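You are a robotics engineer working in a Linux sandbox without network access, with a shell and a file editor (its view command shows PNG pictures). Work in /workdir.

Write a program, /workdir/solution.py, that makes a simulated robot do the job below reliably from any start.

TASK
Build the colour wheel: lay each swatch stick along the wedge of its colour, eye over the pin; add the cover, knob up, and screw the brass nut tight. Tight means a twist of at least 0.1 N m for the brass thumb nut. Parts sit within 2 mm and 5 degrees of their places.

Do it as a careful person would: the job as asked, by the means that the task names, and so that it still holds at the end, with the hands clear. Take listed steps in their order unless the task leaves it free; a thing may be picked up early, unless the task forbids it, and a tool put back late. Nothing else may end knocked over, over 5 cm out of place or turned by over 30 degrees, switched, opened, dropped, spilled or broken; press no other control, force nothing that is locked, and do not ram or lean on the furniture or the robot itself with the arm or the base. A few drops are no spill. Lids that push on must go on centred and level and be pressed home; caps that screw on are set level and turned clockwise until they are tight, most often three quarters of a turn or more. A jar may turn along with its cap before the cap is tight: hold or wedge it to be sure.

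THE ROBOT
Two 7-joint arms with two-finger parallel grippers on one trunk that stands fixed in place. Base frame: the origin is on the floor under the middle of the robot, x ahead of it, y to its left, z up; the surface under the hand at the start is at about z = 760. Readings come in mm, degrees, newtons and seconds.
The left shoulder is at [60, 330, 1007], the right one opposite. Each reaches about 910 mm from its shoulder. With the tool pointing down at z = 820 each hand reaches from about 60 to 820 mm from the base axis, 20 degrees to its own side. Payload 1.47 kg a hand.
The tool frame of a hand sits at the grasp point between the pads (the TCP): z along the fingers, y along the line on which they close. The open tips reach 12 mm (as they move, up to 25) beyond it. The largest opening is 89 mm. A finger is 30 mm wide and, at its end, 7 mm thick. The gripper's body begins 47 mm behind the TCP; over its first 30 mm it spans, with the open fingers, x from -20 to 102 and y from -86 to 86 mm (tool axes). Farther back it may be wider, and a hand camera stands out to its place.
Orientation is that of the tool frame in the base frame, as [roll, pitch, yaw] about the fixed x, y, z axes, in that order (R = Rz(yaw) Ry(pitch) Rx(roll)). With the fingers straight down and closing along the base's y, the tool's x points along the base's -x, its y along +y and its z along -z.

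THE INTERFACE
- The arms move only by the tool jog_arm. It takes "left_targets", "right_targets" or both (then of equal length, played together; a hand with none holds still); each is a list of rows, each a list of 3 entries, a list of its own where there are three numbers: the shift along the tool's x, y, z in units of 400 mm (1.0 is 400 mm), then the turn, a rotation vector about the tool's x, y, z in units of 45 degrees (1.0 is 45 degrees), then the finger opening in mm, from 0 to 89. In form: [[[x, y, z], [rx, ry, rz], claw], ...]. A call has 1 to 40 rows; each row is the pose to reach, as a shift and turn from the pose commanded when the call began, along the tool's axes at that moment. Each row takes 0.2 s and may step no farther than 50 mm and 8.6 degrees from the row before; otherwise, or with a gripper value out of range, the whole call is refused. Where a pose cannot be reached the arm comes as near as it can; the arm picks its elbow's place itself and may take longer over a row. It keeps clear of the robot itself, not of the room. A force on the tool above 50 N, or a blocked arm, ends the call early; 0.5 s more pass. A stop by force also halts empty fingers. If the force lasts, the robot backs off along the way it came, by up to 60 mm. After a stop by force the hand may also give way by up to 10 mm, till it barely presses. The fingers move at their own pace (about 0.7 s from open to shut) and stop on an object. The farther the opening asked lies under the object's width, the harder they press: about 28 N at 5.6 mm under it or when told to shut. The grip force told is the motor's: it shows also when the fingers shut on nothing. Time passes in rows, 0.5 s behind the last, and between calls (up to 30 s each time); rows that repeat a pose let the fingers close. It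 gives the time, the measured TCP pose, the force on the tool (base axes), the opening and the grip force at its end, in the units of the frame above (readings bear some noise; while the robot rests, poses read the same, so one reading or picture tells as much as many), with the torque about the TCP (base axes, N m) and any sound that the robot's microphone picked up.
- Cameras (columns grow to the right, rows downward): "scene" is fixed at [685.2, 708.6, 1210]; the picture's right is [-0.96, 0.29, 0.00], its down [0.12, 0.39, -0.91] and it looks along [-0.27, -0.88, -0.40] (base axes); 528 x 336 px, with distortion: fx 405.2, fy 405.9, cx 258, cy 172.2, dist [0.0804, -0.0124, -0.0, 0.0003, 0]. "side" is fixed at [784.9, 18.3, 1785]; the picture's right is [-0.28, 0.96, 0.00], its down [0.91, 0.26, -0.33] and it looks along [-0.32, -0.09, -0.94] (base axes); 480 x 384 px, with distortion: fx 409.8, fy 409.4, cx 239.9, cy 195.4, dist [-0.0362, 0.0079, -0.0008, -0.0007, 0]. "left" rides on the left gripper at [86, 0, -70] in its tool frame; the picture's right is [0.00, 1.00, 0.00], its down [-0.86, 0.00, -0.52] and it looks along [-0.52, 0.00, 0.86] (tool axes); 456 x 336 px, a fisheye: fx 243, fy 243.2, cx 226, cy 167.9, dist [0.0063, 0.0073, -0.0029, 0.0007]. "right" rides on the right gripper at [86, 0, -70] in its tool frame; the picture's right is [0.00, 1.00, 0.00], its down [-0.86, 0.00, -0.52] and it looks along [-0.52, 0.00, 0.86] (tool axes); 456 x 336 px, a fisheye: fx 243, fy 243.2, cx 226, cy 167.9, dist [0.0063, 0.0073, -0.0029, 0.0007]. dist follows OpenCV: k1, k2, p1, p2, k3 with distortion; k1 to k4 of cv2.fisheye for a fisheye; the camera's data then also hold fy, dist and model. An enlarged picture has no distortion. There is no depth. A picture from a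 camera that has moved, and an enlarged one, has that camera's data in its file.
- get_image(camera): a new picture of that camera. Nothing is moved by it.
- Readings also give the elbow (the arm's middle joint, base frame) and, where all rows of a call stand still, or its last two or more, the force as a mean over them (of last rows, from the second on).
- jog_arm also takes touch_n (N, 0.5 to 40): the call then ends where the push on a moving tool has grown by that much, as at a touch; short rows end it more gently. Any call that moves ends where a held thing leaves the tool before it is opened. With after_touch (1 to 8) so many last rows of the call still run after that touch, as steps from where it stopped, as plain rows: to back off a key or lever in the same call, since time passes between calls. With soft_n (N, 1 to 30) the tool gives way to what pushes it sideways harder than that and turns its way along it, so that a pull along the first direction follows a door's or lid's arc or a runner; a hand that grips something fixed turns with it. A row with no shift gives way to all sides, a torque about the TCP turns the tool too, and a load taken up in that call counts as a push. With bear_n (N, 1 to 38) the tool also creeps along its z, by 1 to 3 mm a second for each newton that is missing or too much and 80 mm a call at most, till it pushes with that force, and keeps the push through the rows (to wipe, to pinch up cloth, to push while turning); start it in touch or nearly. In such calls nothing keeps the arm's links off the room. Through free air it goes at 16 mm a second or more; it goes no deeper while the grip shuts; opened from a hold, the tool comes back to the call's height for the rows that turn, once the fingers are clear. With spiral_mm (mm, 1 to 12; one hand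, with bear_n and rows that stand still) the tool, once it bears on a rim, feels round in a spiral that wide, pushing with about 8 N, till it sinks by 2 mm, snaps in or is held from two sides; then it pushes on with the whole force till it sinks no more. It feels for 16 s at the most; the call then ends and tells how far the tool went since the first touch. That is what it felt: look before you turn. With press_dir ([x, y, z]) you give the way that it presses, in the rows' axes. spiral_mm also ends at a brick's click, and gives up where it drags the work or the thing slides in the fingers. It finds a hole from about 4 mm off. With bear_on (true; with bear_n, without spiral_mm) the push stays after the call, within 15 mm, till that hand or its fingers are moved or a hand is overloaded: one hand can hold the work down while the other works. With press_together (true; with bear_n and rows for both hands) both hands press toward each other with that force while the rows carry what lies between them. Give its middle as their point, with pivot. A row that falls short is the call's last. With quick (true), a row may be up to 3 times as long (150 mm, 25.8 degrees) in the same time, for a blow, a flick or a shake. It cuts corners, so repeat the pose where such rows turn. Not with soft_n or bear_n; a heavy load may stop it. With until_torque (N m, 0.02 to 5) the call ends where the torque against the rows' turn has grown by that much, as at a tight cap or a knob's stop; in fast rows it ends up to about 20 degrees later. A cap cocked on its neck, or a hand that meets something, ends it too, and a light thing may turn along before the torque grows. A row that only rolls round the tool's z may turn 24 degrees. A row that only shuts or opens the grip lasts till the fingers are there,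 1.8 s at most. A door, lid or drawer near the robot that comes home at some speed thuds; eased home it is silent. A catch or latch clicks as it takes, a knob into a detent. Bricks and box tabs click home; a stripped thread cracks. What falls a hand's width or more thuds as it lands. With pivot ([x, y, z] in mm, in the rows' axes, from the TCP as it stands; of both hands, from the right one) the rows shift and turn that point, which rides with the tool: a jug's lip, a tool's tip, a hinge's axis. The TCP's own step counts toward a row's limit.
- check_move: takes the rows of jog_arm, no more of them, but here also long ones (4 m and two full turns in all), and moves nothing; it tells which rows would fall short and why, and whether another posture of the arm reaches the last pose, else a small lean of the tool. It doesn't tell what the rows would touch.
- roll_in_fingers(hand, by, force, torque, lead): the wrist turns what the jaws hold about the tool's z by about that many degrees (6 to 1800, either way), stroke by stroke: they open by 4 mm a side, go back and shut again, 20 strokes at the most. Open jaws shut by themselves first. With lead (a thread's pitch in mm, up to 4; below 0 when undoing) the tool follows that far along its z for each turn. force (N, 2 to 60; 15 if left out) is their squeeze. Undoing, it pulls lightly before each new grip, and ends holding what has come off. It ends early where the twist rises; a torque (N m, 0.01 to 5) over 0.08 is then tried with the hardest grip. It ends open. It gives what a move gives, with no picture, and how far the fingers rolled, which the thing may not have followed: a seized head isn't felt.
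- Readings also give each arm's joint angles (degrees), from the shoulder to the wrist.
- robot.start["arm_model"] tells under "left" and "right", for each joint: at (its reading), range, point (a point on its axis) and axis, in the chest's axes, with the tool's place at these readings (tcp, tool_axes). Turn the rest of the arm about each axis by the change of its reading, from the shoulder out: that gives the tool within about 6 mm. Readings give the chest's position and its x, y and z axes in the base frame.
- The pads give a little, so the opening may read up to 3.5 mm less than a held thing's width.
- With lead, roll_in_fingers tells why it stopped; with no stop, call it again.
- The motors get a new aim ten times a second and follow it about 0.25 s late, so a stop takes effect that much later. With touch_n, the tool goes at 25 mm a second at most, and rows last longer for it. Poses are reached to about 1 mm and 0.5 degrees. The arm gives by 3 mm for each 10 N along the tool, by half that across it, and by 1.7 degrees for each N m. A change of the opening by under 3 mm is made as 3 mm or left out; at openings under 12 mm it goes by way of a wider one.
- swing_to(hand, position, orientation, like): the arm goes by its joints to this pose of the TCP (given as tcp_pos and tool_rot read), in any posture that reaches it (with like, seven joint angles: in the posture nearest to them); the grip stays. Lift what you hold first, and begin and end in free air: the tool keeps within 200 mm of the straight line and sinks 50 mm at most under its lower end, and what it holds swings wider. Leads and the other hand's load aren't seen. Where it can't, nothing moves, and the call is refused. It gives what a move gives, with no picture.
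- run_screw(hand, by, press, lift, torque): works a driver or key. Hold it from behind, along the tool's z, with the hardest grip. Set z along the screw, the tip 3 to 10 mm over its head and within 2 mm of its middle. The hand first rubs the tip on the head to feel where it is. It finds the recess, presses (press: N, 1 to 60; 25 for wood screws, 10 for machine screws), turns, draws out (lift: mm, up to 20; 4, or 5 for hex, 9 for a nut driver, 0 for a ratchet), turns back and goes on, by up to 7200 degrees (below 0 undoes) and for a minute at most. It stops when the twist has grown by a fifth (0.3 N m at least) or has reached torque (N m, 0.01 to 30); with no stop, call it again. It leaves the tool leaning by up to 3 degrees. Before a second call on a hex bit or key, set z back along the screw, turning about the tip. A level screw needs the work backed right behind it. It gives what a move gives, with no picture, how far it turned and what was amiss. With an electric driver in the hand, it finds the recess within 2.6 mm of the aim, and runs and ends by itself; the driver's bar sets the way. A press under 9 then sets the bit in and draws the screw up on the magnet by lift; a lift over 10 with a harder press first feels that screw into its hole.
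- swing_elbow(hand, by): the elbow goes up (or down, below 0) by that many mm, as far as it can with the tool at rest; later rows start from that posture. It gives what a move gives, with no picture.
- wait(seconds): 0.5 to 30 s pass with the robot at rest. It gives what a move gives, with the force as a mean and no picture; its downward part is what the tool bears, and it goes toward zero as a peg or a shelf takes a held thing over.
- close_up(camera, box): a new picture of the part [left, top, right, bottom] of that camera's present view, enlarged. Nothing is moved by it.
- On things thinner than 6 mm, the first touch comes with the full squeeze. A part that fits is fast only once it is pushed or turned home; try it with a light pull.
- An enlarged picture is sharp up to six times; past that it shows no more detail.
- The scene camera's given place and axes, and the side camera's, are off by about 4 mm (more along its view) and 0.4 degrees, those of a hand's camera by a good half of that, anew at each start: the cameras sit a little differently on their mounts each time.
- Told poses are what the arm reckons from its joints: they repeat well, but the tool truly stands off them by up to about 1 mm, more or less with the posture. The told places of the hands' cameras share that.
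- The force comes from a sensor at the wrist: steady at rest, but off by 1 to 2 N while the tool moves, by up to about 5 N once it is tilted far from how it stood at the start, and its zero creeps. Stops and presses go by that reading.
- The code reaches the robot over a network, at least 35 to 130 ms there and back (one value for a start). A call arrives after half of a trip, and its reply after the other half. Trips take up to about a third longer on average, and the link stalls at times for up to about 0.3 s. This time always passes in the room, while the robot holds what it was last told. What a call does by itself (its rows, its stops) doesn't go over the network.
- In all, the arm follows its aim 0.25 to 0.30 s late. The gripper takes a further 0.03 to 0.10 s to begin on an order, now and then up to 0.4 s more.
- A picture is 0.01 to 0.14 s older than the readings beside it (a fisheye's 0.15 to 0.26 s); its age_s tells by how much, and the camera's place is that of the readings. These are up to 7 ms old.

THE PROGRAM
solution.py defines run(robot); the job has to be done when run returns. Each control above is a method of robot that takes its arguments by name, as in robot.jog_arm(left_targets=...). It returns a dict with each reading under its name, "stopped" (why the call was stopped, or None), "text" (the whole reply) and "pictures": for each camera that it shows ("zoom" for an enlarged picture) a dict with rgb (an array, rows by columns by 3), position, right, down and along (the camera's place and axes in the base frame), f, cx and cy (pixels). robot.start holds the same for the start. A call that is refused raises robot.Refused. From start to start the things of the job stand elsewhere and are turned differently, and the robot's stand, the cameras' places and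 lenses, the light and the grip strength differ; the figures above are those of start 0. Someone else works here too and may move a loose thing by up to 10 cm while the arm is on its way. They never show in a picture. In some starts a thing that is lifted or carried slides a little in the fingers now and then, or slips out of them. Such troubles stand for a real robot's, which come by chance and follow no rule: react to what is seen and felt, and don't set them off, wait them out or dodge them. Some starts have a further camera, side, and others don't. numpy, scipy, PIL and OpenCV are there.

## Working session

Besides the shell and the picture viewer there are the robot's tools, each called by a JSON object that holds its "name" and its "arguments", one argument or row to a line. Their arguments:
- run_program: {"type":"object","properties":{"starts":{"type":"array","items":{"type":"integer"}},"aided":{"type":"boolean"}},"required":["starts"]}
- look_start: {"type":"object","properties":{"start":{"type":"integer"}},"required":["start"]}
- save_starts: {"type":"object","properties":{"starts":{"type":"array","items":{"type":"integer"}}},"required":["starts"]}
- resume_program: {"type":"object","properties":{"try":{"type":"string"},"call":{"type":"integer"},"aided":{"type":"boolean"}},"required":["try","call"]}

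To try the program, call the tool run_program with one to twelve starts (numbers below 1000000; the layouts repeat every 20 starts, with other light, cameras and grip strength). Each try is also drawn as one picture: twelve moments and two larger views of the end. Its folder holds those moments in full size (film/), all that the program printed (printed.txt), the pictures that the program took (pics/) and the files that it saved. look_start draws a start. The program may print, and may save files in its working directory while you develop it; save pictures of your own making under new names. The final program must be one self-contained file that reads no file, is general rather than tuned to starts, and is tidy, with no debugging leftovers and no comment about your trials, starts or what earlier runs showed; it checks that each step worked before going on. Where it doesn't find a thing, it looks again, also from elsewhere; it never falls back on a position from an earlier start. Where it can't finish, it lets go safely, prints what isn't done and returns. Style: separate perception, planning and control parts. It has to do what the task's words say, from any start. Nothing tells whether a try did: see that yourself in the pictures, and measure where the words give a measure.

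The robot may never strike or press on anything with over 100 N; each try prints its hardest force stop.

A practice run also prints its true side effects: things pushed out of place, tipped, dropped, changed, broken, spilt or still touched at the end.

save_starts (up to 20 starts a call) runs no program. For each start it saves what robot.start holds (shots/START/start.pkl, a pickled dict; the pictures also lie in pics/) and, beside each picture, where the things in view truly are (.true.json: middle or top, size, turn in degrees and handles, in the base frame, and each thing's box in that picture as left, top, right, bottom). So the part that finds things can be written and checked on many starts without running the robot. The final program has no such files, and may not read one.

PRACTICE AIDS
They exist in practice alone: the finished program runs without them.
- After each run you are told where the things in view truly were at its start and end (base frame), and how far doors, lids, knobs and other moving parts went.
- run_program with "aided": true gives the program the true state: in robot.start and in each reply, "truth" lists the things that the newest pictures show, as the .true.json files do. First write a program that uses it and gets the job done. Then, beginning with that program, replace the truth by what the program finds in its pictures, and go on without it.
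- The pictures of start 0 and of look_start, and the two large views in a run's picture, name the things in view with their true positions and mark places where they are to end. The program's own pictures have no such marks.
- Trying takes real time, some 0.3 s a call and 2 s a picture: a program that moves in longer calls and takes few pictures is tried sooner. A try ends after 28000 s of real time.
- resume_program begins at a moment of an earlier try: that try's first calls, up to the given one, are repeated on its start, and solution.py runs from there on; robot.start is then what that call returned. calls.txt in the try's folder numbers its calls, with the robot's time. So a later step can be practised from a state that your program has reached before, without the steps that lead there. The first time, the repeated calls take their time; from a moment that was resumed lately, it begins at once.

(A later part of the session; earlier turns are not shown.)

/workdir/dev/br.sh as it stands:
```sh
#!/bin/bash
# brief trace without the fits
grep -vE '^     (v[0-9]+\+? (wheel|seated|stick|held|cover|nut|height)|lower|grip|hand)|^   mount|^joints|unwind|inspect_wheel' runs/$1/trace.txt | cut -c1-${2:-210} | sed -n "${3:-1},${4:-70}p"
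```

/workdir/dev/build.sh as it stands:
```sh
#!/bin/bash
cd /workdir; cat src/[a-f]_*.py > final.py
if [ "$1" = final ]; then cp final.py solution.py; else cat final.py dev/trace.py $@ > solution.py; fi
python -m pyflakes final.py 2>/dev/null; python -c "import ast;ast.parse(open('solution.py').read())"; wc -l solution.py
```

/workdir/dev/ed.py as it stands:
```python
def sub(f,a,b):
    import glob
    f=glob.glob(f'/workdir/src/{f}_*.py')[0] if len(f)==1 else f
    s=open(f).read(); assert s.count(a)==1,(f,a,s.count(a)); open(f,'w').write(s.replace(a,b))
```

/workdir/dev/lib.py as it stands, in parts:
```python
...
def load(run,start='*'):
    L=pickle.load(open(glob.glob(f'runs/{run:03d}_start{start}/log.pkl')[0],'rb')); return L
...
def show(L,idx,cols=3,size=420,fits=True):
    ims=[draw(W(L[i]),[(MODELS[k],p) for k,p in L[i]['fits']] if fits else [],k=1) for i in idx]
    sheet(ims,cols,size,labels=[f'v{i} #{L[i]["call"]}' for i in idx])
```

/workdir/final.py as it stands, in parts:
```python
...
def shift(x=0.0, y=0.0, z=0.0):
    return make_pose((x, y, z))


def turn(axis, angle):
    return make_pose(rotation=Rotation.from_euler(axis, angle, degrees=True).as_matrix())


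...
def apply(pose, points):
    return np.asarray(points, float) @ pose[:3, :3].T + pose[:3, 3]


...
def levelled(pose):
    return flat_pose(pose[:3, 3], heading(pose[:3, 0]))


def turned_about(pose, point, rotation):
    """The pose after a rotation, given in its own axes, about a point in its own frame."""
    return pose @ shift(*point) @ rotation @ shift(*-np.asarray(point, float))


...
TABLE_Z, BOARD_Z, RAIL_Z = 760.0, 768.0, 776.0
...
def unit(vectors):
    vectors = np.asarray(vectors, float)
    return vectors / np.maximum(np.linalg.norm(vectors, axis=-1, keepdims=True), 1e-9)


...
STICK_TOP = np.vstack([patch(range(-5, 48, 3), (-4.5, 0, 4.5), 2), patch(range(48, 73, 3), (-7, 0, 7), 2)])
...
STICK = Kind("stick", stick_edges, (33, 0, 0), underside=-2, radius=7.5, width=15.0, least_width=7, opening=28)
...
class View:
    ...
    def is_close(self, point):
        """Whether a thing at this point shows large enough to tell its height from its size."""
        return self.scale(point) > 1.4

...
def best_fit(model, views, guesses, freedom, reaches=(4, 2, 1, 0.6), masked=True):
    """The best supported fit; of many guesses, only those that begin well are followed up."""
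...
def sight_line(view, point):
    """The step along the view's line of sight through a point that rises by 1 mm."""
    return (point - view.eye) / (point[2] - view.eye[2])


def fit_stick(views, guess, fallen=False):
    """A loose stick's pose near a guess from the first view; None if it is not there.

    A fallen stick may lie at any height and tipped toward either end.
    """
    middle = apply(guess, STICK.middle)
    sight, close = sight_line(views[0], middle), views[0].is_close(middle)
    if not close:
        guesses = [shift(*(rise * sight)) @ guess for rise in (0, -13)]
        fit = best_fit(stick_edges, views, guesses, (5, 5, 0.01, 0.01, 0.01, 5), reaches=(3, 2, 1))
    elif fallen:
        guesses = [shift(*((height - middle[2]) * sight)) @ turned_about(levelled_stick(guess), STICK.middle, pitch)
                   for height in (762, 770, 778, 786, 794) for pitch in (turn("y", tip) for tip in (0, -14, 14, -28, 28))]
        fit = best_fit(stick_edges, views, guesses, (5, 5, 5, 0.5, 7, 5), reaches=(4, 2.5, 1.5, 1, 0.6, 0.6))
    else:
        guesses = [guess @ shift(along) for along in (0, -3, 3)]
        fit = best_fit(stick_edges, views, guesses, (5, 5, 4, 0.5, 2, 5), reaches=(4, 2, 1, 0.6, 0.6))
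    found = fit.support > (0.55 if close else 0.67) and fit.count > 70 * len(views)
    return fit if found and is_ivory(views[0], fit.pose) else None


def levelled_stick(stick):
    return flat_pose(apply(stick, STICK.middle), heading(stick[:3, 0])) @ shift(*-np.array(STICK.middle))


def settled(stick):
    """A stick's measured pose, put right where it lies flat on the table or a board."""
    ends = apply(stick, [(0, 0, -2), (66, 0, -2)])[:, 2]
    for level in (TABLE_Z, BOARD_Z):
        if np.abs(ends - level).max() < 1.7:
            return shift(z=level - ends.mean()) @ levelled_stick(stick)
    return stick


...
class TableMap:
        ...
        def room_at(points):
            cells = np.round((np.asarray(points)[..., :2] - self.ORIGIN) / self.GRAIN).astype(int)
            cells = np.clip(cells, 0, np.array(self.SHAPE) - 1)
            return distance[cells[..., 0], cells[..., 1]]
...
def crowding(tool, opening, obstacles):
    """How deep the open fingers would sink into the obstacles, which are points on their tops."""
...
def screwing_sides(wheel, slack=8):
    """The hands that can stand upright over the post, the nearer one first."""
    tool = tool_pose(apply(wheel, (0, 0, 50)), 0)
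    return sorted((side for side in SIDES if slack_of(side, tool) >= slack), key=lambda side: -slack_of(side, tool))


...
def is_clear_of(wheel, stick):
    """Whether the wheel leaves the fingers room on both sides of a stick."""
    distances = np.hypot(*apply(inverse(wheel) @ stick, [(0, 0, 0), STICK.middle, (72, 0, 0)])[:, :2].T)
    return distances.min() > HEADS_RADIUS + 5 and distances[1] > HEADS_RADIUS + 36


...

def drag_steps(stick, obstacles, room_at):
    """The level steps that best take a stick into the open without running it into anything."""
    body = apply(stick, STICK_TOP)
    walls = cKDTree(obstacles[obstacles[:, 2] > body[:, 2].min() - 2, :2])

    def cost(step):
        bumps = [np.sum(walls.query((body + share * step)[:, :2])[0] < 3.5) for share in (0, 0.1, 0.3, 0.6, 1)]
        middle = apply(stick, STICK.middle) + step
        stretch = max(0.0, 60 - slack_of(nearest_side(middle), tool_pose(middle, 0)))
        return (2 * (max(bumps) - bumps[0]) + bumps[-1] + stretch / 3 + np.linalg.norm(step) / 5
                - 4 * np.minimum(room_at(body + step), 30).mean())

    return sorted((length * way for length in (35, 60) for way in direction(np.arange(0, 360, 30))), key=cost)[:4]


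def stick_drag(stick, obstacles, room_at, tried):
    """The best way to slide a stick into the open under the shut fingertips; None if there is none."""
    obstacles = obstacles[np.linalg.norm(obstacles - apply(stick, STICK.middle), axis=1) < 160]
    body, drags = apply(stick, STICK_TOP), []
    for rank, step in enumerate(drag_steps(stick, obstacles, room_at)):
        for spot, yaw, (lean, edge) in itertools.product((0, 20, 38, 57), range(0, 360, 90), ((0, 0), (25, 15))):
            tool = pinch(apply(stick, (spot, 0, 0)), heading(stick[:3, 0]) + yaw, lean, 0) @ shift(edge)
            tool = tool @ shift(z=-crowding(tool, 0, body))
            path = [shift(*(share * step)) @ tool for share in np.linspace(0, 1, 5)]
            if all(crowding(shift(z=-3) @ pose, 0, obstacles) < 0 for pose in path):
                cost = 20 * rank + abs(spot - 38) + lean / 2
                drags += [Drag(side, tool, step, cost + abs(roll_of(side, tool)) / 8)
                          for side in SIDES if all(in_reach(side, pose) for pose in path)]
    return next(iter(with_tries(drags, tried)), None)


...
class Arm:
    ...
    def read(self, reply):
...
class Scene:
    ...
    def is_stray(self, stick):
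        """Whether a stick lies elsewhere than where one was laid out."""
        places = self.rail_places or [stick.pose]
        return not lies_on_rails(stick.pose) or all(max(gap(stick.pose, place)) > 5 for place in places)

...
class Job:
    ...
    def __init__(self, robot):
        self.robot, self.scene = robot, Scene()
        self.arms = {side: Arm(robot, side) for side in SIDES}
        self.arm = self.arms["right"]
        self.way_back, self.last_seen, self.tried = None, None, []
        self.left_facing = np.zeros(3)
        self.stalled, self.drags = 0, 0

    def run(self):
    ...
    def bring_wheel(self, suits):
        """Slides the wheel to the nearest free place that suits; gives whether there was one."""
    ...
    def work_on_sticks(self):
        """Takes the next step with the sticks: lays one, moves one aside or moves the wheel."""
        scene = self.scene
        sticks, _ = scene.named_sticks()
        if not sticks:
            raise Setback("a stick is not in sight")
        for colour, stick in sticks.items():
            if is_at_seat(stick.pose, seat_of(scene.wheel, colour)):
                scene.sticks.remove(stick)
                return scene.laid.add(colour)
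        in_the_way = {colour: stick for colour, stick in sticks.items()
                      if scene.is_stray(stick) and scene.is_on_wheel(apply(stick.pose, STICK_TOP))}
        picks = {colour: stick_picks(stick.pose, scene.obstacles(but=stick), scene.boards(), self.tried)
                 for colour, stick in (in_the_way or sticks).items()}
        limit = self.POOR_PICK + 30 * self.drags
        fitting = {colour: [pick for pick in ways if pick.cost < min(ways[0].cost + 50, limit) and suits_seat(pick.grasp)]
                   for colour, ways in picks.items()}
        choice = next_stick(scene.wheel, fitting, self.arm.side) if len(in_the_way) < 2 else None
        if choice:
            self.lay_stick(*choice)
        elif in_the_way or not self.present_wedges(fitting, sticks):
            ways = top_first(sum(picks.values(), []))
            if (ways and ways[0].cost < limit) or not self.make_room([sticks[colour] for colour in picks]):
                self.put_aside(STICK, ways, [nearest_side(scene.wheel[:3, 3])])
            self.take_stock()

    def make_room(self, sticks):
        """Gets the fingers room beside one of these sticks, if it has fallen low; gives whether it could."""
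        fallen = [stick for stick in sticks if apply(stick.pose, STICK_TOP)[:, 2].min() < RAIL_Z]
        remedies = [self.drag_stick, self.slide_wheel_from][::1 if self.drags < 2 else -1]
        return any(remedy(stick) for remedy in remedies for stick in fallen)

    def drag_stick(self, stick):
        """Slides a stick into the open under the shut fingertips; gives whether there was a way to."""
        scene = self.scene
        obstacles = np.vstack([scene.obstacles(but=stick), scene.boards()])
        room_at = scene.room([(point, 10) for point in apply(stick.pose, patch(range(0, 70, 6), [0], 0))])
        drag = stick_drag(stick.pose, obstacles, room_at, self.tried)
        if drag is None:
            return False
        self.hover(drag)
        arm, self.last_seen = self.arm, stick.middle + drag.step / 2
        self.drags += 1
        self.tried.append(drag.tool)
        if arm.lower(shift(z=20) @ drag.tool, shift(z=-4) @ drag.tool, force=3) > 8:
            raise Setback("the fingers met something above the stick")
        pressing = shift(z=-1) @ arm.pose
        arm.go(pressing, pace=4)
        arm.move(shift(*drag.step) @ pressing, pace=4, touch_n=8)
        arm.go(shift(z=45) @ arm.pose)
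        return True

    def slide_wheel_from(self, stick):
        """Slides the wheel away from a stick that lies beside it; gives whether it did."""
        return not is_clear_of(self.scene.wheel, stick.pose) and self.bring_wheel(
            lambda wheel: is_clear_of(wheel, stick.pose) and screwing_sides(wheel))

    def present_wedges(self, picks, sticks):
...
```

View /workdir/tmp/a.png

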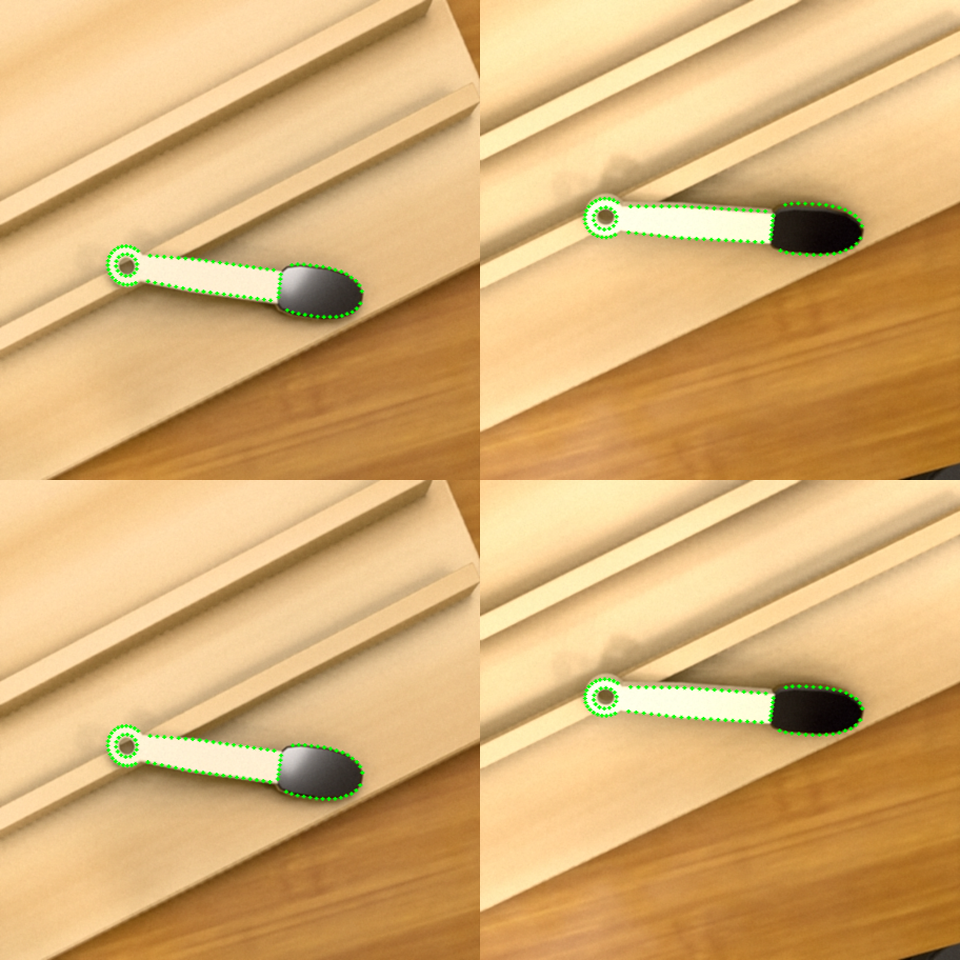

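```bash
cd /workdir; python - <<'E'
exec(open('dev/ed.py').read())
sub('c','''        guesses = [shift(*((height - middle[2]) * sight)) @ turned_about(levelled_stick(guess), STICK.middle, pitch)
                   for height in (762, 770, 778, 786, 794) for pitch in (turn("y", tip) for tip in (0, -14, 14, -28, 28))]
        fit = best_fit(stick_edges, views, guesses, (5, 5, 5, 0.5, 7, 5), reaches=(4, 2.5, 1.5, 1, 0.6, 0.6))
''','''        guesses = lying_guesses(views[0], guess, (762, 770, 778, 786, 794), (0, -14, 14, -28, 28))
        fit = best_fit(stick_edges, views, guesses, (5, 5, 5, 0.5, 7, 5), reaches=(4, 2.5, 1.5, 1, 0.6, 0.6))
        if len(views) > 1:
            guesses = [fit.pose @ turn("x", roll) for roll in (-30, -12, 12, 30)]
            rolled = best_fit(stick_edges, views, guesses, (4, 4, 4, 6, 6, 4), reaches=(2.5, 1.5, 1, 0.6, 0.6))
            if rolled.support > fit.support + 0.04:
                fit = replace(rolled, pose=unrolled(rolled.pose))
''')
sub('c','''def fit_stick(views, guess, fallen=False):''','''def lying_guesses(view, stick, heights, tips):
    """Poses that look like a stick's pose in a view, at other heights and tipped toward either end."""
    middle = apply(stick, STICK.middle)
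    return [shift(*((height - middle[2]) * sight_line(view, middle)))
            @ turned_about(levelled_stick(stick), STICK.middle, turn("y", tip)) for height in heights for tip in tips]


def fit_stick(views, guess, fallen=False):''')
sub('c','''    sight, close = sight_line(views[0], middle), views[0].is_close(middle)
    if not close:
        guesses = [shift(*(rise * sight)) @ guess for rise in (0, -13)]
''','''    close = views[0].is_close(middle)
    if not close:
        guesses = [shift(*(rise * sight_line(views[0], middle))) @ guess for rise in (0, -13)]
''')
sub('c','''def settled(stick):''','''def unrolled(stick):
    return levelled(stick) @ turn("y", -np.degrees(np.arcsin(stick[2, 0])))


def settled(stick):''')
sub('c','''    middle = apply(guess, STICK.middle)
    guesses = [shift(*((height - middle[2]) * sight_line(views[0], middle)))
               @ turned_about(levelled_stick(guess), STICK.middle, turn("y", tip) @ turn("x", 90))
               for height in (766, 776, 787) for tip in (0, -12, 12)]
''','''    guesses = [pose @ turn("x", 90) for pose in lying_guesses(views[0], guess, (766, 776, 787), (0, -12, 12))]
''')
E
python dev/mkres.py 21 53 132 2
```

```text
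2287 solution.py
```

{"name": "resume_program", "arguments": {
  "try": "021_start53",
  "call": 132,
  "aided": true
}}

```text
start 53: the program ran to its end; ended at 699 s after 126 calls; force stops 0; side effects: none; picture: runs/024_start53/film.png
truly, at the start (base frame, mm): colour wheel base middle [582.0, -13.0, 787.0], turned -67.0 degrees; red swatch stick middle [565.0, -311.0, 778.0], turned 177.0 degrees; orange swatch stick middle [568.0, 314.0, 778.0], turned 167.0 degrees; yellow swatch stick middle [572.0, -191.0, 778.0], turned 177.0 degrees; green swatch stick middle [550.0, 236.0, 778.0], turned 167.0 degrees; teal swatch stick middle [560.0, -391.0, 778.0], turned 177.0 degrees; blue swatch stick middle [586.0, 392.0, 778.0], turned 167.0 degrees; purple swatch stick middle [567.0, -271.0, 778.0], turned 177.0 degrees; pink swatch stick middle [541.0, 197.0, 778.0], turned 167.0 degrees; white swatch stick middle [577.0, 353.0, 778.0], turned 167.0 degrees; grey swatch stick middle [563.0, -351.0, 778.0], turned 177.0 degrees; black swatch stick middle [559.0, 275.0, 778.0], turned 167.0 degrees; brown swatch stick middle [570.0, -231.0, 778.0], turned 177.0 degrees; round hub cover middle [658.0, 152.0, 776.0], turned 163.0 degrees; brass thumb nut middle [681.0, -267.0, 774.0], turned -90.0 degrees; right colour wheel parts board middle [595.0, -293.0, 768.0], turned -93.0 degrees
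truly, at the end (base frame, mm): colour wheel base middle [602.0, -48.0, 787.0], turned -67.0 degrees; red swatch stick middle [565.0, -311.0, 778.0], turned 177.0 degrees; orange swatch stick middle [568.0, 314.0, 778.0], turned 167.0 degrees; yellow swatch stick middle [572.0, -191.0, 778.0], turned 177.0 degrees; green swatch stick middle [550.0, 236.0, 778.0], turned 167.0 degrees; teal swatch stick middle [560.0, -391.0, 778.0], turned 177.0 degrees; blue swatch stick middle [586.0, 392.0, 778.0], turned 167.0 degrees; purple swatch stick middle [550.0, -70.0, 782.0], turned -156.0 degrees; pink swatch stick middle [552.0, -49.0, 785.0], turned -140.0 degrees; white swatch stick middle [577.0, 353.0, 778.0], turned 167.0 degrees; grey swatch stick middle [563.0, -351.0, 778.0], turned 177.0 degrees; black swatch stick middle [559.0, 275.0, 778.0], turned 167.0 degrees; brown swatch stick middle [570.0, -231.0, 778.0], turned 177.0 degrees; round hub cover middle [658.0, 152.0, 776.0], turned 163.0 degrees; brass thumb nut middle [681.0, -267.0, 774.0], turned -90.0 degrees; left colour wheel parts board middle [592.0, 288.0, 768.0], turned -103.0 degrees
Setback: no hand can take the stick from where it lies.
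Setback: no hand can take the stick from where it lies.
Setback: no hand can take the stick from where it lies.
Setback: no hand can take the stick from where it lies.
Setback: no hand can take the stick from where it lies.
['the red stick is not laid', 'the orange stick is not laid', 'the yellow stick is not laid', 'the green stick is not laid', 'the teal stick is not laid', 'the blue stick is not laid', 'the pink stick is not laid', 'the white stick is not laid', 'the grey stick is not laid', 'the black stick is not laid', 'the brown stick is not laid', 'the cover is not on', 'the nut is not tight']
```

```bash
cd /workdir; dev/br.sh 024_start53 300 1 45
```

```text
#13 take_stock 
   inspected: missing ['red', 'orange', 'yellow', 'green', 'teal', 'blue', 'pink', 'white', 'grey', 'black', 'brown'] False False
#28 measure_stick 
   sticks 11 True {'orange': (601, 308, 778, 151), 'white': (610, 347, 778, 193), 'blue': (619, 386, 778, 141), 'black': (592, 269, 778, 137), 'green': (583, 230, 778, 161), 'yellow': (605, -194, 778, 164), 'teal': (594, -393, 778, 141), 'red': (599, -313, 778, 151), 'brown': (603, -234, 778, 137), 
   truth odd {'base': ([602.0, -48.0, 787.0], -67.0, 0), 'pink': ([552.0, -49.0, 785.0], -140.0, 19), 'cover': ([658.0, 152.0, 776.0], 163.0, 12), 'nut': ([681.0, -267.0, 774.0], -90.0, 0)}
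#32 make_room 
#32 put_aside stick 0 ['right']
   SETBACK no hand can take the stick from where it lies ['lay_sticks', 'w', 'work_on_sticks', 'put_aside']
#32 let_go 
#34 take_stock 
   inspected: missing ['red', 'orange', 'yellow', 'green', 'teal', 'blue', 'pink', 'white', 'grey', 'black', 'brown'] False False
#50 measure_stick 
   sticks 11 True {'white': (610, 346, 778, 191), 'orange': (601, 308, 778, 151), 'blue': (619, 385, 778, 138), 'black': (592, 269, 778, 135), 'green': (584, 230, 778, 157), 'yellow': (606, -192, 778, 165), 'teal': (592, -393, 778, 138), 'red': (599, -313, 778, 151), 'brown': (603, -234, 778, 135), 
   truth odd {'base': ([602.0, -48.0, 787.0], -67.0, 0), 'pink': ([552.0, -49.0, 785.0], -140.0, 19), 'cover': ([658.0, 152.0, 776.0], 163.0, 12), 'nut': ([681.0, -267.0, 774.0], -90.0, 0)}
#54 make_room 
#54 put_aside stick 0 ['right']
   SETBACK no hand can take the stick from where it lies ['lay_sticks', 'w', 'work_on_sticks', 'put_aside']
#54 let_go 
#56 take_stock 
   inspected: missing ['red', 'orange', 'yellow', 'green', 'teal', 'blue', 'pink', 'white', 'grey', 'black', 'brown'] False False
#72 measure_stick 
   sticks 11 True {'white': (610, 347, 778, 190), 'orange': (601, 308, 778, 156), 'blue': (619, 386, 778, 146), 'black': (592, 269, 778, 131), 'green': (584, 230, 778, 160), 'yellow': (606, -191, 778, 162), 'teal': (594, -393, 778, 146), 'grey': (596, -353, 778, 160), 'brown': (604, -231, 778, 131),
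   truth odd {'base': ([602.0, -48.0, 787.0], -67.0, 0), 'pink': ([552.0, -49.0, 785.0], -140.0, 19), 'cover': ([658.0, 152.0, 776.0], 163.0, 12), 'nut': ([681.0, -267.0, 774.0], -90.0, 0)}
#76 make_room 
#76 put_aside stick 0 ['right']
   SETBACK no hand can take the stick from where it lies ['lay_sticks', 'w', 'work_on_sticks', 'put_aside']
#76 let_go 
#78 take_stock 
   inspected: missing ['red', 'orange', 'yellow', 'green', 'teal', 'blue', 'pink', 'white', 'grey', 'black', 'brown'] False False
#94 measure_stick 
   sticks 11 True {'blue': (620, 386, 778, 140), 'black': (593, 269, 778, 140), 'orange': (602, 308, 778, 151), 'yellow': (606, -194, 778, 163), 'white': (611, 347, 778, 191), 'green': (584, 230, 778, 162), 'teal': (593, -393, 778, 140), 'red': (599, -313, 778, 151), 'grey': (596, -353, 778, 160), '
   truth odd {'base': ([602.0, -48.0, 787.0], -67.0, 0), 'pink': ([552.0, -49.0, 785.0], -140.0, 19), 'cover': ([658.0, 152.0, 776.0], 163.0, 12), 'nut': ([681.0, -267.0, 774.0], -90.0, 0)}
#98 make_room 
#98 put_aside stick 0 ['right']
   SETBACK no hand can take the stick from where it lies ['lay_sticks', 'w', 'work_on_sticks', 'put_aside']
#98 let_go 
#100 take_stock 
   inspected: missing ['red', 'orange', 'yellow', 'green', 'teal', 'blue', 'pink', 'white', 'grey', 'black', 'brown'] False False
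#116 measure_stick 
   sticks 11 True {'orange': (602, 308, 778, 144), 'white': (611, 347, 778, 192), 'green': (584, 230, 778, 161), 'yellow': (606, -193, 778, 160), 'blue': (620, 386, 778, 141), 'black': (593, 269, 778, 137), 'teal': (592, -393, 778, 141), 'red': (597, -313, 778, 144), 'grey': (596, -353, 778, 161), '
   truth odd {'base': ([602.0, -48.0, 787.0], -67.0, 0), 'pink': ([552.0, -49.0, 785.0], -140.0, 19), 'cover': ([658.0, 152.0, 776.0], 163.0, 12), 'nut': ([681.0, -267.0, 774.0], -90.0, 0)}
#120 make_room 
#120 put_aside stick 0 ['right']
   SETBACK no hand can take the stick from where it lies ['lay_sticks', 'w', 'work_on_sticks', 'put_aside']
#120 let_go 
```

```bash
cd /workdir; awk '/^#28 measure/,/sticks 11/' runs/024_start53/trace.txt | cut -c1-150; cat > dev/t27.py <<'E'
exec(open('dev/lib.py').read())
L=load(24,53); idx=[i for i,e in enumerate(L) if 28<e['call']<=32]; print(idx)
show(L,idx,2,480)
E
python dev/t27.py
```

```text
#28 measure_stick 
     v7+ stick sup 0.79 212 [577.51 -28.78 783.78] yaw -140.53 tilt 1.39
   sticks 11 True {'orange': (601, 308, 778, 151), 'white': (610, 347, 778, 193), 'blue': (619, 386, 778, 141), 'black': (592, 269, 778, 137), 'green'
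[7, 8]
```

View /workdir/tmp/a.png

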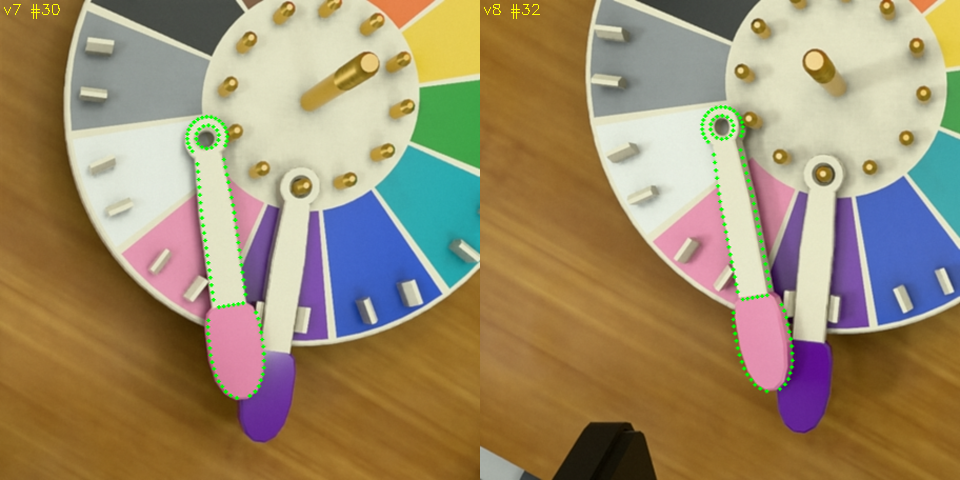

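```bash
cd /workdir; python - <<'E'
exec(open('dev/ed.py').read())
sub('f','''        """Gets the fingers room beside one of these sticks, if it has fallen low; gives whether it could."""
        fallen = [stick for stick in sticks if apply(stick.pose, STICK_TOP)[:, 2].min() < RAIL_Z]
        remedies = [self.drag_stick, self.slide_wheel_from][::1 if self.drags < 2 else -1]
        return any(remedy(stick) for remedy in remedies for stick in fallen)
''','''        """Gets the fingers room beside one of these sticks that has strayed; gives whether it could."""
        remedies = [self.drag_stick, self.slide_wheel_from][::1 if self.drags < 2 else -1]
        return any(remedy(stick) for remedy in remedies for stick in sticks if self.scene.is_stray(stick))
''')
sub('f','''        return not is_clear_of(self.scene.wheel, stick.pose) and self.bring_wheel(
            lambda wheel: is_clear_of(wheel, stick.pose) and screwing_sides(wheel))
''','''        if apply(stick.pose, STICK_TOP)[:, 2].min() > RAIL_Z or is_clear_of(self.scene.wheel, stick.pose):
            return False
        return self.bring_wheel(lambda wheel: is_clear_of(wheel, stick.pose) and screwing_sides(wheel))
''')
sub('d','crowding(shift(z=-3) @ pose, 0, obstacles) < 0 for','crowding(pose, 0, obstacles) < -1.5 for')
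E
python dev/mkres.py 21 53 132 2
```

```text
2287 solution.py
```

{"name": "resume_program", "arguments": {
  "try": "021_start53",
  "call": 132,
  "aided": true
}}

```text
start 53: the program ran to its end; ended at 1306 s after 354 calls; force stops 0; side effects: none; picture: runs/025_start53/film.png
truly, at the start (base frame, mm): colour wheel base middle [582.0, -13.0, 787.0], turned -67.0 degrees; red swatch stick middle [565.0, -311.0, 778.0], turned 177.0 degrees; orange swatch stick middle [568.0, 314.0, 778.0], turned 167.0 degrees; yellow swatch stick middle [572.0, -191.0, 778.0], turned 177.0 degrees; green swatch stick middle [550.0, 236.0, 778.0], turned 167.0 degrees; teal swatch stick middle [560.0, -391.0, 778.0], turned 177.0 degrees; blue swatch stick middle [586.0, 392.0, 778.0], turned 167.0 degrees; purple swatch stick middle [567.0, -271.0, 778.0], turned 177.0 degrees; pink swatch stick middle [541.0, 197.0, 778.0], turned 167.0 degrees; white swatch stick middle [577.0, 353.0, 778.0], turned 167.0 degrees; grey swatch stick middle [563.0, -351.0, 778.0], turned 177.0 degrees; black swatch stick middle [559.0, 275.0, 778.0], turned 167.0 degrees; brown swatch stick middle [570.0, -231.0, 778.0], turned 177.0 degrees; round hub cover middle [658.0, 152.0, 776.0], turned 163.0 degrees; brass thumb nut middle [681.0, -267.0, 774.0], turned -90.0 degrees; right colour wheel parts board middle [595.0, -293.0, 768.0], turned -93.0 degrees
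truly, at the end (base frame, mm): colour wheel base middle [602.0, -48.0, 787.0], turned -67.0 degrees; red swatch stick middle [565.0, -311.0, 778.0], turned 177.0 degrees; orange swatch stick middle [568.0, 314.0, 778.0], turned 167.0 degrees; yellow swatch stick middle [572.0, -191.0, 778.0], turned 177.0 degrees; green swatch stick middle [550.0, 236.0, 778.0], turned 167.0 degrees; teal swatch stick middle [595.0, -105.0, 782.0], turned -97.0 degrees; blue swatch stick middle [586.0, 392.0, 778.0], turned 167.0 degrees; purple swatch stick middle [549.0, -71.0, 782.0], turned -157.0 degrees; pink swatch stick middle [545.0, -41.0, 782.0], turned 173.0 degrees; white swatch stick middle [577.0, 353.0, 778.0], turned 167.0 degrees; grey swatch stick middle [563.0, -351.0, 778.0], turned 177.0 degrees; black swatch stick middle [559.0, 275.0, 778.0], turned 167.0 degrees; brown swatch stick middle [570.0, -231.0, 778.0], turned 177.0 degrees; round hub cover middle [658.0, 152.0, 776.0], turned 163.0 degrees; brass thumb nut middle [681.0, -267.0, 774.0], turned -90.0 degrees; right colour wheel parts board middle [595.0, -293.0, 768.0], turned -93.0 degrees
missing 11 -> 9 calls 351
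```

```bash
cd /workdir; sed -i "s/| cut -c1/| sed -E 's\/^(   sticks [0-9]+ [A-Za-z]+).*\/\\\\1\/; s\/.cover.:.*\/\/' | cut -c1/" dev/br.sh; cat dev/br.sh; dev/br.sh 025_start53 200 1 45
```

```text
#!/bin/bash
# brief trace without the fits
grep -vE '^     (v[0-9]+\+? (wheel|seated|stick|held|cover|nut|height)|lower|grip|hand)|^   mount|^joints|unwind|inspect_wheel' runs/$1/trace.txt | sed -E 's/^(   sticks [0-9]+ [A-Za-z]+).*/\1/; s/.cover.:.*//' | cut -c1-${2:-210} | sed -n "${3:-1},${4:-70}p"
#13 take_stock 
   inspected: missing ['red', 'orange', 'yellow', 'green', 'teal', 'blue', 'pink', 'white', 'grey', 'black', 'brown'] False False
#28 measure_stick 
   sticks 11 True
   truth odd {'base': ([602.0, -48.0, 787.0], -67.0, 0), 'pink': ([552.0, -49.0, 785.0], -140.0, 19), 
#32 make_room 
   drag ('right', array([38., -0.,  2.]), 0, array([-52.,  30.,   0.]), 1)
#37 take_stock 
   inspected: missing ['red', 'orange', 'yellow', 'green', 'teal', 'blue', 'pink', 'white', 'grey', 'black', 'brown'] False False
#53 measure_stick 
   sticks 11 True
   truth odd {'base': ([602.0, -48.0, 787.0], -67.0, 0), 'purple': ([550.0, -71.0, 783.0], -156.0, 3), 'pink': ([552.0, -49.0, 784.0], -140.0, 24), 
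#57 make_room 
   drag ('left', array([38.,  0.,  2.]), 0, array([-52.,  30.,   0.]), 2)
#63 take_stock 
   inspected: missing ['red', 'orange', 'yellow', 'green', 'teal', 'blue', 'pink', 'white', 'grey', 'black', 'brown'] False False
#78 measure_stick 
   sticks 11 True
   truth odd {'base': ([602.0, -48.0, 787.0], -67.0, 0), 'purple': ([550.0, -71.0, 782.0], -156.0, 3), 'pink': ([552.0, -50.0, 784.0], -140.0, 25), 
#82 make_room 
#82 slide_wheel_from 
   drag ('left', array([38., 13.,  8.]), 25, array([-52.,  30.,   0.]), 14)
#88 take_stock 
   inspected: missing ['red', 'orange', 'yellow', 'green', 'teal', 'blue', 'pink', 'white', 'grey', 'black', 'brown'] False False
#103 measure_stick 
   sticks 11 True
   truth odd {'base': ([602.0, -48.0, 787.0], -67.0, 0), 'purple': ([550.0, -71.0, 782.0], -156.0, 2), 'pink': ([552.0, -49.0, 784.0], -141.0, 25), 
#107 make_room 
#107 slide_wheel_from 
   drag ('right', array([38.,  0.,  2.]), 0, array([-52.,  30.,   0.]), 12)
#112 take_stock 
   inspected: missing ['red', 'orange', 'yellow', 'green', 'teal', 'blue', 'pink', 'white', 'grey', 'black', 'brown'] False False
#128 measure_stick 
   sticks 11 True
   truth odd {'base': ([602.0, -48.0, 787.0], -67.0, 0), 'purple': ([550.0, -71.0, 782.0], -156.0, 3), 'pink': ([551.0, -50.0, 784.0], -141.0, 25), 
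#132 make_room 
#132 slide_wheel_from 
   drag ('left', array([38.,  0.,  2.]), 0, array([-52.,  30.,   0.]), 13)
#138 take_stock 
   inspected: missing ['red', 'orange', 'yellow', 'green', 'teal', 'blue', 'pink', 'white', 'grey', 'black', 'brown'] False False
#153 measure_stick 
   sticks 11 True
   truth odd {'base': ([602.0, -48.0, 787.0], -67.0, 0), 'purple': ([550.0, -71.0, 782.0], -156.0, 3), 'pink': ([551.0, -50.0, 784.0], -140.0, 25), 
#157 make_room 
#157 slide_wheel_from 
```

```bash
cd /workdir; awk '/^#32 make_room/,/^#37 take/' runs/025_start53/trace.txt | cut -c1-250;  awk '/^#57 make_room/,/^#63 take/' runs/025_start53/trace.txt | cut -c1-250; dev/br.sh 025_start53 200 46 200 | grep -vE 'inspected|measure_stick|sticks 1|take_stock|make_room|slide_wheel'; sed -n 33,37p runs/025_start53/calls.txt; sed -n 165,169p runs/025_start53/calls.txt
```

```text
#32 make_room 
   drag ('right', array([38., -0.,  2.]), 0, array([-52.,  30.,   0.]), 1)
     lower left 5.25 F [0.  0.4 0.6]
#37 take_stock 
#57 make_room 
   drag ('left', array([38.,  0.,  2.]), 0, array([-52.,  30.,   0.]), 2)
     lower left 5.41 F [-0.2  0.2  0.6]
#63 take_stock 
   drag ('right', array([26., -0.,  9.]), 25, array([-52.,  30.,   0.]), 14)
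   truth odd {'base': ([602.0, -48.0, 787.0], -67.0, 0), 'purple': ([550.0, -71.0, 782.0], -156.0, 3), 'pink': ([552.0, -50.0, 784.0], -141.0, 25), 
   drag ('right', array([57.,  0.,  2.]), 0, array([-52.,  30.,   0.]), 20)
   truth odd {'base': ([602.0, -48.0, 787.0], -67.0, 0), 'purple': ([550.0, -71.0, 782.0], -156.0, 3), 'pink': ([551.0, -50.0, 784.0], -141.0, 25), 
   drag ('right', array([20., -0.,  2.]), 0, array([-52.,  30.,   0.]), 19)
   truth odd {'base': ([602.0, -48.0, 787.0], -67.0, 0), 'purple': ([550.0, -71.0, 782.0], -156.0, 3), 'pink': ([551.0, -50.0, 784.0], -141.0, 25), 
   drag ('left', array([57., -0.,  2.]), 0, array([-52.,  30.,   0.]), 20)
   truth odd {'base': ([602.0, -48.0, 787.0], -67.0, 0), 'purple': ([524.0, -82.0, 775.0], -154.0, 21), 'pink': ([551.0, -51.0, 784.0], -145.0, 8), 
#265 put_aside stick 43 ['right']
#266 take stick right lean 22/30 facing -0.9 open 17 cost 230 tip [3.2 0.1 3.3]
   truth odd {'base': ([602.0, -48.0, 787.0], -67.0, 0), 'purple': ([524.0, -82.0, 775.0], -154.0, 21), 'pink': ([535.0, 95.0, 762.0], -138.0, 0), 
#299 lay_stick purple right cost 144
#304 take stick right lean -11/10 facing -1.0 open 28 cost 144 tip [60.6 -0.  -5.2]
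#316 lay_stick teal right cost 0
#318 take stick right lean 15/15 facing -1.0 open 28 cost 0 tip [55.6  0.  -1.7]
#330 lay_stick pink right cost 139
#335 take stick right lean 0/0 facing -1.0 open 28 cost 139 tip [60.  -0.  -4.3]
END real 740.55 cpu 321.5
33 88.3 s jog_arm
34 88.4 s close_up
35 91.7 s jog_arm
36 93.3 s jog_arm
37 94.7 s jog_arm
165 439.5 s close_up
166 441.5 s jog_arm
167 441.6 s close_up
168 446.9 s jog_arm
169 450.2 s jog_arm
```

```bash
cd /workdir; python - <<'E'
exec(open('dev/ed.py').read())
sub('d','''def drag_steps(stick, obstacles, room_at):
    """The level steps that best take a stick into the open without running it into anything."""
''','''def drag_steps(stick, obstacles, room_at, failed):
    """The level steps that best take a stick into the open without running it into anything.

    A stick slides most easily along its length. Steps like those that have failed count as worse.
    """
''')
sub('d','''        return (2 * (max(bumps) - bumps[0]) + bumps[-1] + stretch / 3 + np.linalg.norm(step) / 5
                - 4 * np.minimum(room_at(body + step), 30).mean())
''','''        effort = np.linalg.norm(step) / 5 + abs(np.cross(step, stick[:3, 0])[2]) / 4
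        repeats = sum(unit(step) @ unit(other) > 0.7 for other in failed)
        return (2 * (max(bumps) - bumps[0]) + bumps[-1] + stretch / 3 + effort + 150 * repeats
                - 4 * np.minimum(room_at(body + step), 30).mean())
''')
sub('d','def stick_drag(stick, obstacles, room_at, tried):','def stick_drag(stick, obstacles, room_at, failed, tried):')
sub('d','enumerate(drag_steps(stick, obstacles, room_at))','enumerate(drag_steps(stick, obstacles, room_at, failed))')
sub('f','''        self.stalled, self.drags = 0, 0
''','''        self.stalled, self.drags = 0, []
''')
sub('f','''        self.drags = 0
''','''        self.drags = []
''')
sub('f','30 * self.drags','30 * len(self.drags)')
sub('f','if self.drags < 2','if len(self.drags) < 2')
sub('f','''        drag = stick_drag(stick.pose, obstacles, room_at, self.tried)
''','''        failed = [step for place, step in self.drags if np.linalg.norm(place - stick.middle) < 12]
        drag = stick_drag(stick.pose, obstacles, room_at, failed, self.tried)
''')
sub('f','''        self.drags += 1
        self.tried.append(drag.tool)
''','''        self.drags.append((stick.middle, drag.step))
''')
E
python dev/mkres.py 21 53 132 2
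```

```text
2292 solution.py
```

{"name": "resume_program", "arguments": {
  "try": "021_start53",
  "call": 132,
  "aided": true
}}

```text
start 53: the program ran to its end; ended at 976 s after 229 calls; force stops 0; side effects: none; picture: runs/026_start53/film.png
truly, at the start (base frame, mm): colour wheel base middle [582.0, -13.0, 787.0], turned -67.0 degrees; red swatch stick middle [565.0, -311.0, 778.0], turned 177.0 degrees; orange swatch stick middle [568.0, 314.0, 778.0], turned 167.0 degrees; yellow swatch stick middle [572.0, -191.0, 778.0], turned 177.0 degrees; green swatch stick middle [550.0, 236.0, 778.0], turned 167.0 degrees; teal swatch stick middle [560.0, -391.0, 778.0], turned 177.0 degrees; blue swatch stick middle [586.0, 392.0, 778.0], turned 167.0 degrees; purple swatch stick middle [567.0, -271.0, 778.0], turned 177.0 degrees; pink swatch stick middle [541.0, 197.0, 778.0], turned 167.0 degrees; white swatch stick middle [577.0, 353.0, 778.0], turned 167.0 degrees; grey swatch stick middle [563.0, -351.0, 778.0], turned 177.0 degrees; black swatch stick middle [559.0, 275.0, 778.0], turned 167.0 degrees; brown swatch stick middle [570.0, -231.0, 778.0], turned 177.0 degrees; round hub cover middle [658.0, 152.0, 776.0], turned 163.0 degrees; brass thumb nut middle [681.0, -267.0, 774.0], turned -90.0 degrees; right colour wheel parts board middle [595.0, -293.0, 768.0], turned -93.0 degrees
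truly, at the end (base frame, mm): colour wheel base middle [602.0, -48.0, 787.0], turned -67.0 degrees; red swatch stick middle [565.0, -311.0, 778.0], turned 177.0 degrees; orange swatch stick middle [568.0, 314.0, 778.0], turned 167.0 degrees; yellow swatch stick middle [572.0, -191.0, 778.0], turned 177.0 degrees; green swatch stick middle [550.0, 236.0, 778.0], turned 167.0 degrees; teal swatch stick middle [560.0, -391.0, 778.0], turned 177.0 degrees; blue swatch stick middle [586.0, 392.0, 778.0], turned 167.0 degrees; purple swatch stick middle [520.0, -101.0, 762.0], turned -107.0 degrees; pink swatch stick middle [519.0, -62.0, 776.0], turned -162.0 degrees; white swatch stick middle [577.0, 353.0, 778.0], turned 167.0 degrees; grey swatch stick middle [563.0, -351.0, 778.0], turned 177.0 degrees; black swatch stick middle [559.0, 275.0, 778.0], turned 167.0 degrees; brown swatch stick middle [570.0, -231.0, 778.0], turned 177.0 degrees; round hub cover middle [658.0, 152.0, 776.0], turned 163.0 degrees; brass thumb nut middle [681.0, -267.0, 774.0], turned -90.0 degrees; left colour wheel parts board middle [592.0, 288.0, 768.0], turned -103.0 degrees
Setback: the left arm was stopped: the pose is out of reach.
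Setback: the left arm cannot rise.
Setback: the stick is not in the fingers.
Setback: the stick is not in the fingers.
['the red stick is not laid', 'the orange stick is not laid', 'the yellow stick is not laid', 'the green stick is not laid', 'the teal stick is not laid', 'the blue stick is not laid', 'the purple stick is not laid', 'the pink stick is not laid', 'the white stick is not laid', 'the grey stick is not laid', 'the black stick is not laid', 'the brown stick is not laid', 'the cover is not on', 'the nut is not tight']
```

```bash
cd /workdir; sed -i 's/|unwind|inspect_wheel/|unwind|inspect_wheel|inspected|measure_stick|sticks [0-9]+ True|take_stock|let_go/' dev/br.sh; dev/br.sh 026_start53 200 1 45; python dev/mkres.py 21 55 424 2
```

```text
   truth odd {'base': ([602.0, -48.0, 787.0], -67.0, 0), 'pink': ([552.0, -49.0, 785.0], -140.0, 19), 
#32 make_room 
   drag ('right', array([38.,  0.,  2.]), 0, array([-52.,  30.,   0.]), 1)
   truth odd {'base': ([602.0, -48.0, 787.0], -67.0, 0), 'purple': ([550.0, -71.0, 783.0], -156.0, 3), 'pink': ([552.0, -49.0, 784.0], -140.0, 24), 
#57 make_room 
   drag ('right', array([38.,  0.,  2.]), 0, array([-30., -52.,   0.]), 1)
   truth odd {'base': ([602.0, -48.0, 787.0], -67.0, 0), 'purple': ([548.0, -72.0, 783.0], -158.0, 10), 'pink': ([546.0, -54.0, 783.0], -144.0, 18), 
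#86 put_aside stick 2 ['right']
   #88 jog_arm left hand out of reach, approached as far as the arm can: row 21 (row 21: joint 7 at its end (1 is at the shoulder); short by 5.0 mm and 1.0 degrees)
   SETBACK the left arm was stopped: the pose is out of reach ['put_aside', 'hover', 'travel', 'go']
   #91 jog_arm left hand out of reach, approached as far as the arm can: row 1 (row 1: joint 7 at its end (1 is at the shoulder); short by 18.0 mm and 0.0 degrees)
   #92 jog_arm left hand out of reach, approached as far as the arm can: row 1 (row 1: joint 7 at its end (1 is at the shoulder); short by 10.0 mm and 8.0 degrees)
   #95 jog_arm left hand out of reach, approached as far as the arm can: row 1 (row 1: joint 7 at its end (1 is at the shoulder); short by 32.0 mm and 0.0 degrees)
   #96 jog_arm left hand out of reach, approached as far as the arm can: row 1 (row 1: joint 7 at its end (1 is at the shoulder); short by 8.0 mm and 8.0 degrees)
   sticks 11 False
#120 search_further 
   sticks 11 False
#166 tip_over_stick 
     v33 edgewise 1 (np.float64(0.62), array([548., -74., 766.]), 20, 100)
     v35 edgewise 1 (np.float64(0.72), array([455., -35., 775.]), 86, 108)
     v35 edgewise 1 (np.float64(0.69), array([452., -78., 766.]), 86, 108)
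     v35 edgewise 1 (np.float64(0.68), array([455., -85., 776.]), -90, 72)
     v49 edgewise 1 (np.float64(0.71), array([453.,  67., 787.]), 88, 97)
     v50 edgewise 1 (np.float64(0.76), array([ 451., -107.,  790.]), 89, 93)
     v50 edgewise 1 (np.float64(0.86), array([ 450., -185.,  791.]), -90, 88)
     v50 edgewise 1 (np.float64(0.83), array([ 450., -183.,  791.]), 90, 92)
     v50 edgewise 1 (np.float64(0.71), array([ 450., -133.,  792.]), 88, 91)
     v50 edgewise 1 (np.float64(0.79), array([451., -55., 791.]), 89, 91)
     v51 edgewise 1 (np.float64(0.63), array([ 554., -244.,  786.]), 87, 87)
     v59 edgewise 2 None
     v61 edgewise 2 None
     v63 edgewise 2 None
   truth odd {'base': ([602.0, -48.0, 787.0], -67.0, 0), 'purple': ([548.0, -72.0, 783.0], -158.0, 10), 'pink': ([546.0, -54.0, 783.0], -144.0, 18), 
#184 lay_stick purple left cost 142
#191 take stick left lean -1/0 facing -1.0 open 28 cost 142 tip [66.   0.  -1.5]
   SETBACK the stick is not in the fingers ['work_on_sticks', 'lay_stick', 'take', 'check_grip']
   truth odd {'base': ([602.0, -48.0, 787.0], -67.0, 0), 'purple': ([533.0, -89.0, 777.0], -125.0, 23), 'pink': ([520.0, -60.0, 776.0], -163.0, 22), 
#219 put_aside stick 166 ['right']
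#220 take stick right lean 2/25 facing -1.0 open 17 cost 223 tip [-11.9   0.   -1.5]
   #222 jog_arm stopped in row 4 (right hand): the held thing left the tool; the commanded pose is now the measured one
   SETBACK the stick is not in the fingers ['work_on_sticks', 'put_aside', 'take', 'check_grip']
END real 537.17 cpu 284.38
2292 solution.py
```

{"name": "resume_program", "arguments": {
  "try": "021_start55",
  "call": 424,
  "aided": true
}}

```text
start 55: the program ran to its end; ended at 2664 s after 624 calls; force stops 0; side effects: none; picture: runs/027_start55/film.png
truly, at the start (base frame, mm): colour wheel base middle [532.0, -89.0, 787.0], turned -99.0 degrees; red swatch stick middle [486.0, -393.0, 778.0], turned 176.0 degrees; orange swatch stick middle [482.0, 200.0, 778.0], turned -179.0 degrees; yellow swatch stick middle [494.0, -273.0, 778.0], turned 176.0 degrees; green swatch stick middle [483.0, 120.0, 778.0], turned -179.0 degrees; teal swatch stick middle [481.0, -473.0, 778.0], turned 176.0 degrees; blue swatch stick middle [481.0, 280.0, 778.0], turned -179.0 degrees; purple swatch stick middle [489.0, -353.0, 778.0], turned 176.0 degrees; pink swatch stick middle [484.0, 80.0, 778.0], turned -179.0 degrees; white swatch stick middle [482.0, 240.0, 778.0], turned -179.0 degrees; grey swatch stick middle [484.0, -433.0, 778.0], turned 176.0 degrees; black swatch stick middle [483.0, 160.0, 778.0], turned -179.0 degrees; brown swatch stick middle [491.0, -313.0, 778.0], turned 176.0 degrees; round hub cover middle [590.0, 64.0, 777.0], turned -83.0 degrees; brass thumb nut middle [612.0, -304.0, 772.0], turned -24.0 degrees; left colour wheel parts board middle [512.0, 181.0, 768.0], turned -89.0 degrees
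truly, at the end (base frame, mm): colour wheel base middle [556.0, -76.0, 787.0], turned -101.0 degrees; red swatch stick middle [613.0, -87.0, 782.0], turned -11.0 degrees; orange swatch stick middle [600.0, -114.0, 782.0], turned -41.0 degrees; yellow swatch stick middle [575.0, -131.0, 782.0], turned -71.0 degrees; green swatch stick middle [545.0, -133.0, 782.0], turned -101.0 degrees; teal swatch stick middle [519.0, -119.0, 782.0], turned -132.0 degrees; blue swatch stick middle [503.0, -95.0, 782.0], turned -161.0 degrees; purple swatch stick middle [500.0, -65.0, 782.0], turned 169.0 degrees; pink swatch stick middle [513.0, -39.0, 782.0], turned 139.0 degrees; white swatch stick middle [538.0, -22.0, 782.0], turned 109.0 degrees; grey swatch stick middle [568.0, -20.0, 782.0], turned 79.0 degrees; black swatch stick middle [594.0, -33.0, 782.0], turned 49.0 degrees; brown swatch stick middle [611.0, -58.0, 782.0], turned 19.0 degrees; round hub cover middle [557.0, -76.0, 793.0], turned -98.0 degrees; brass thumb nut middle [556.0, -76.0, 809.0], turned -46.0 degrees; right colour wheel parts board middle [517.0, -375.0, 768.0], turned -94.0 degrees
Setback: the brown stick does not go over its pin.
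Setback: the right arm was stopped: stopped in row 5 (right hand): the held thing left the tool; the commanded pose is now the measured one.
Setback: a stick has come out of its place.
Setback: a stick has come out of its place.
Setback: the nut does not go on the post.
[]
```

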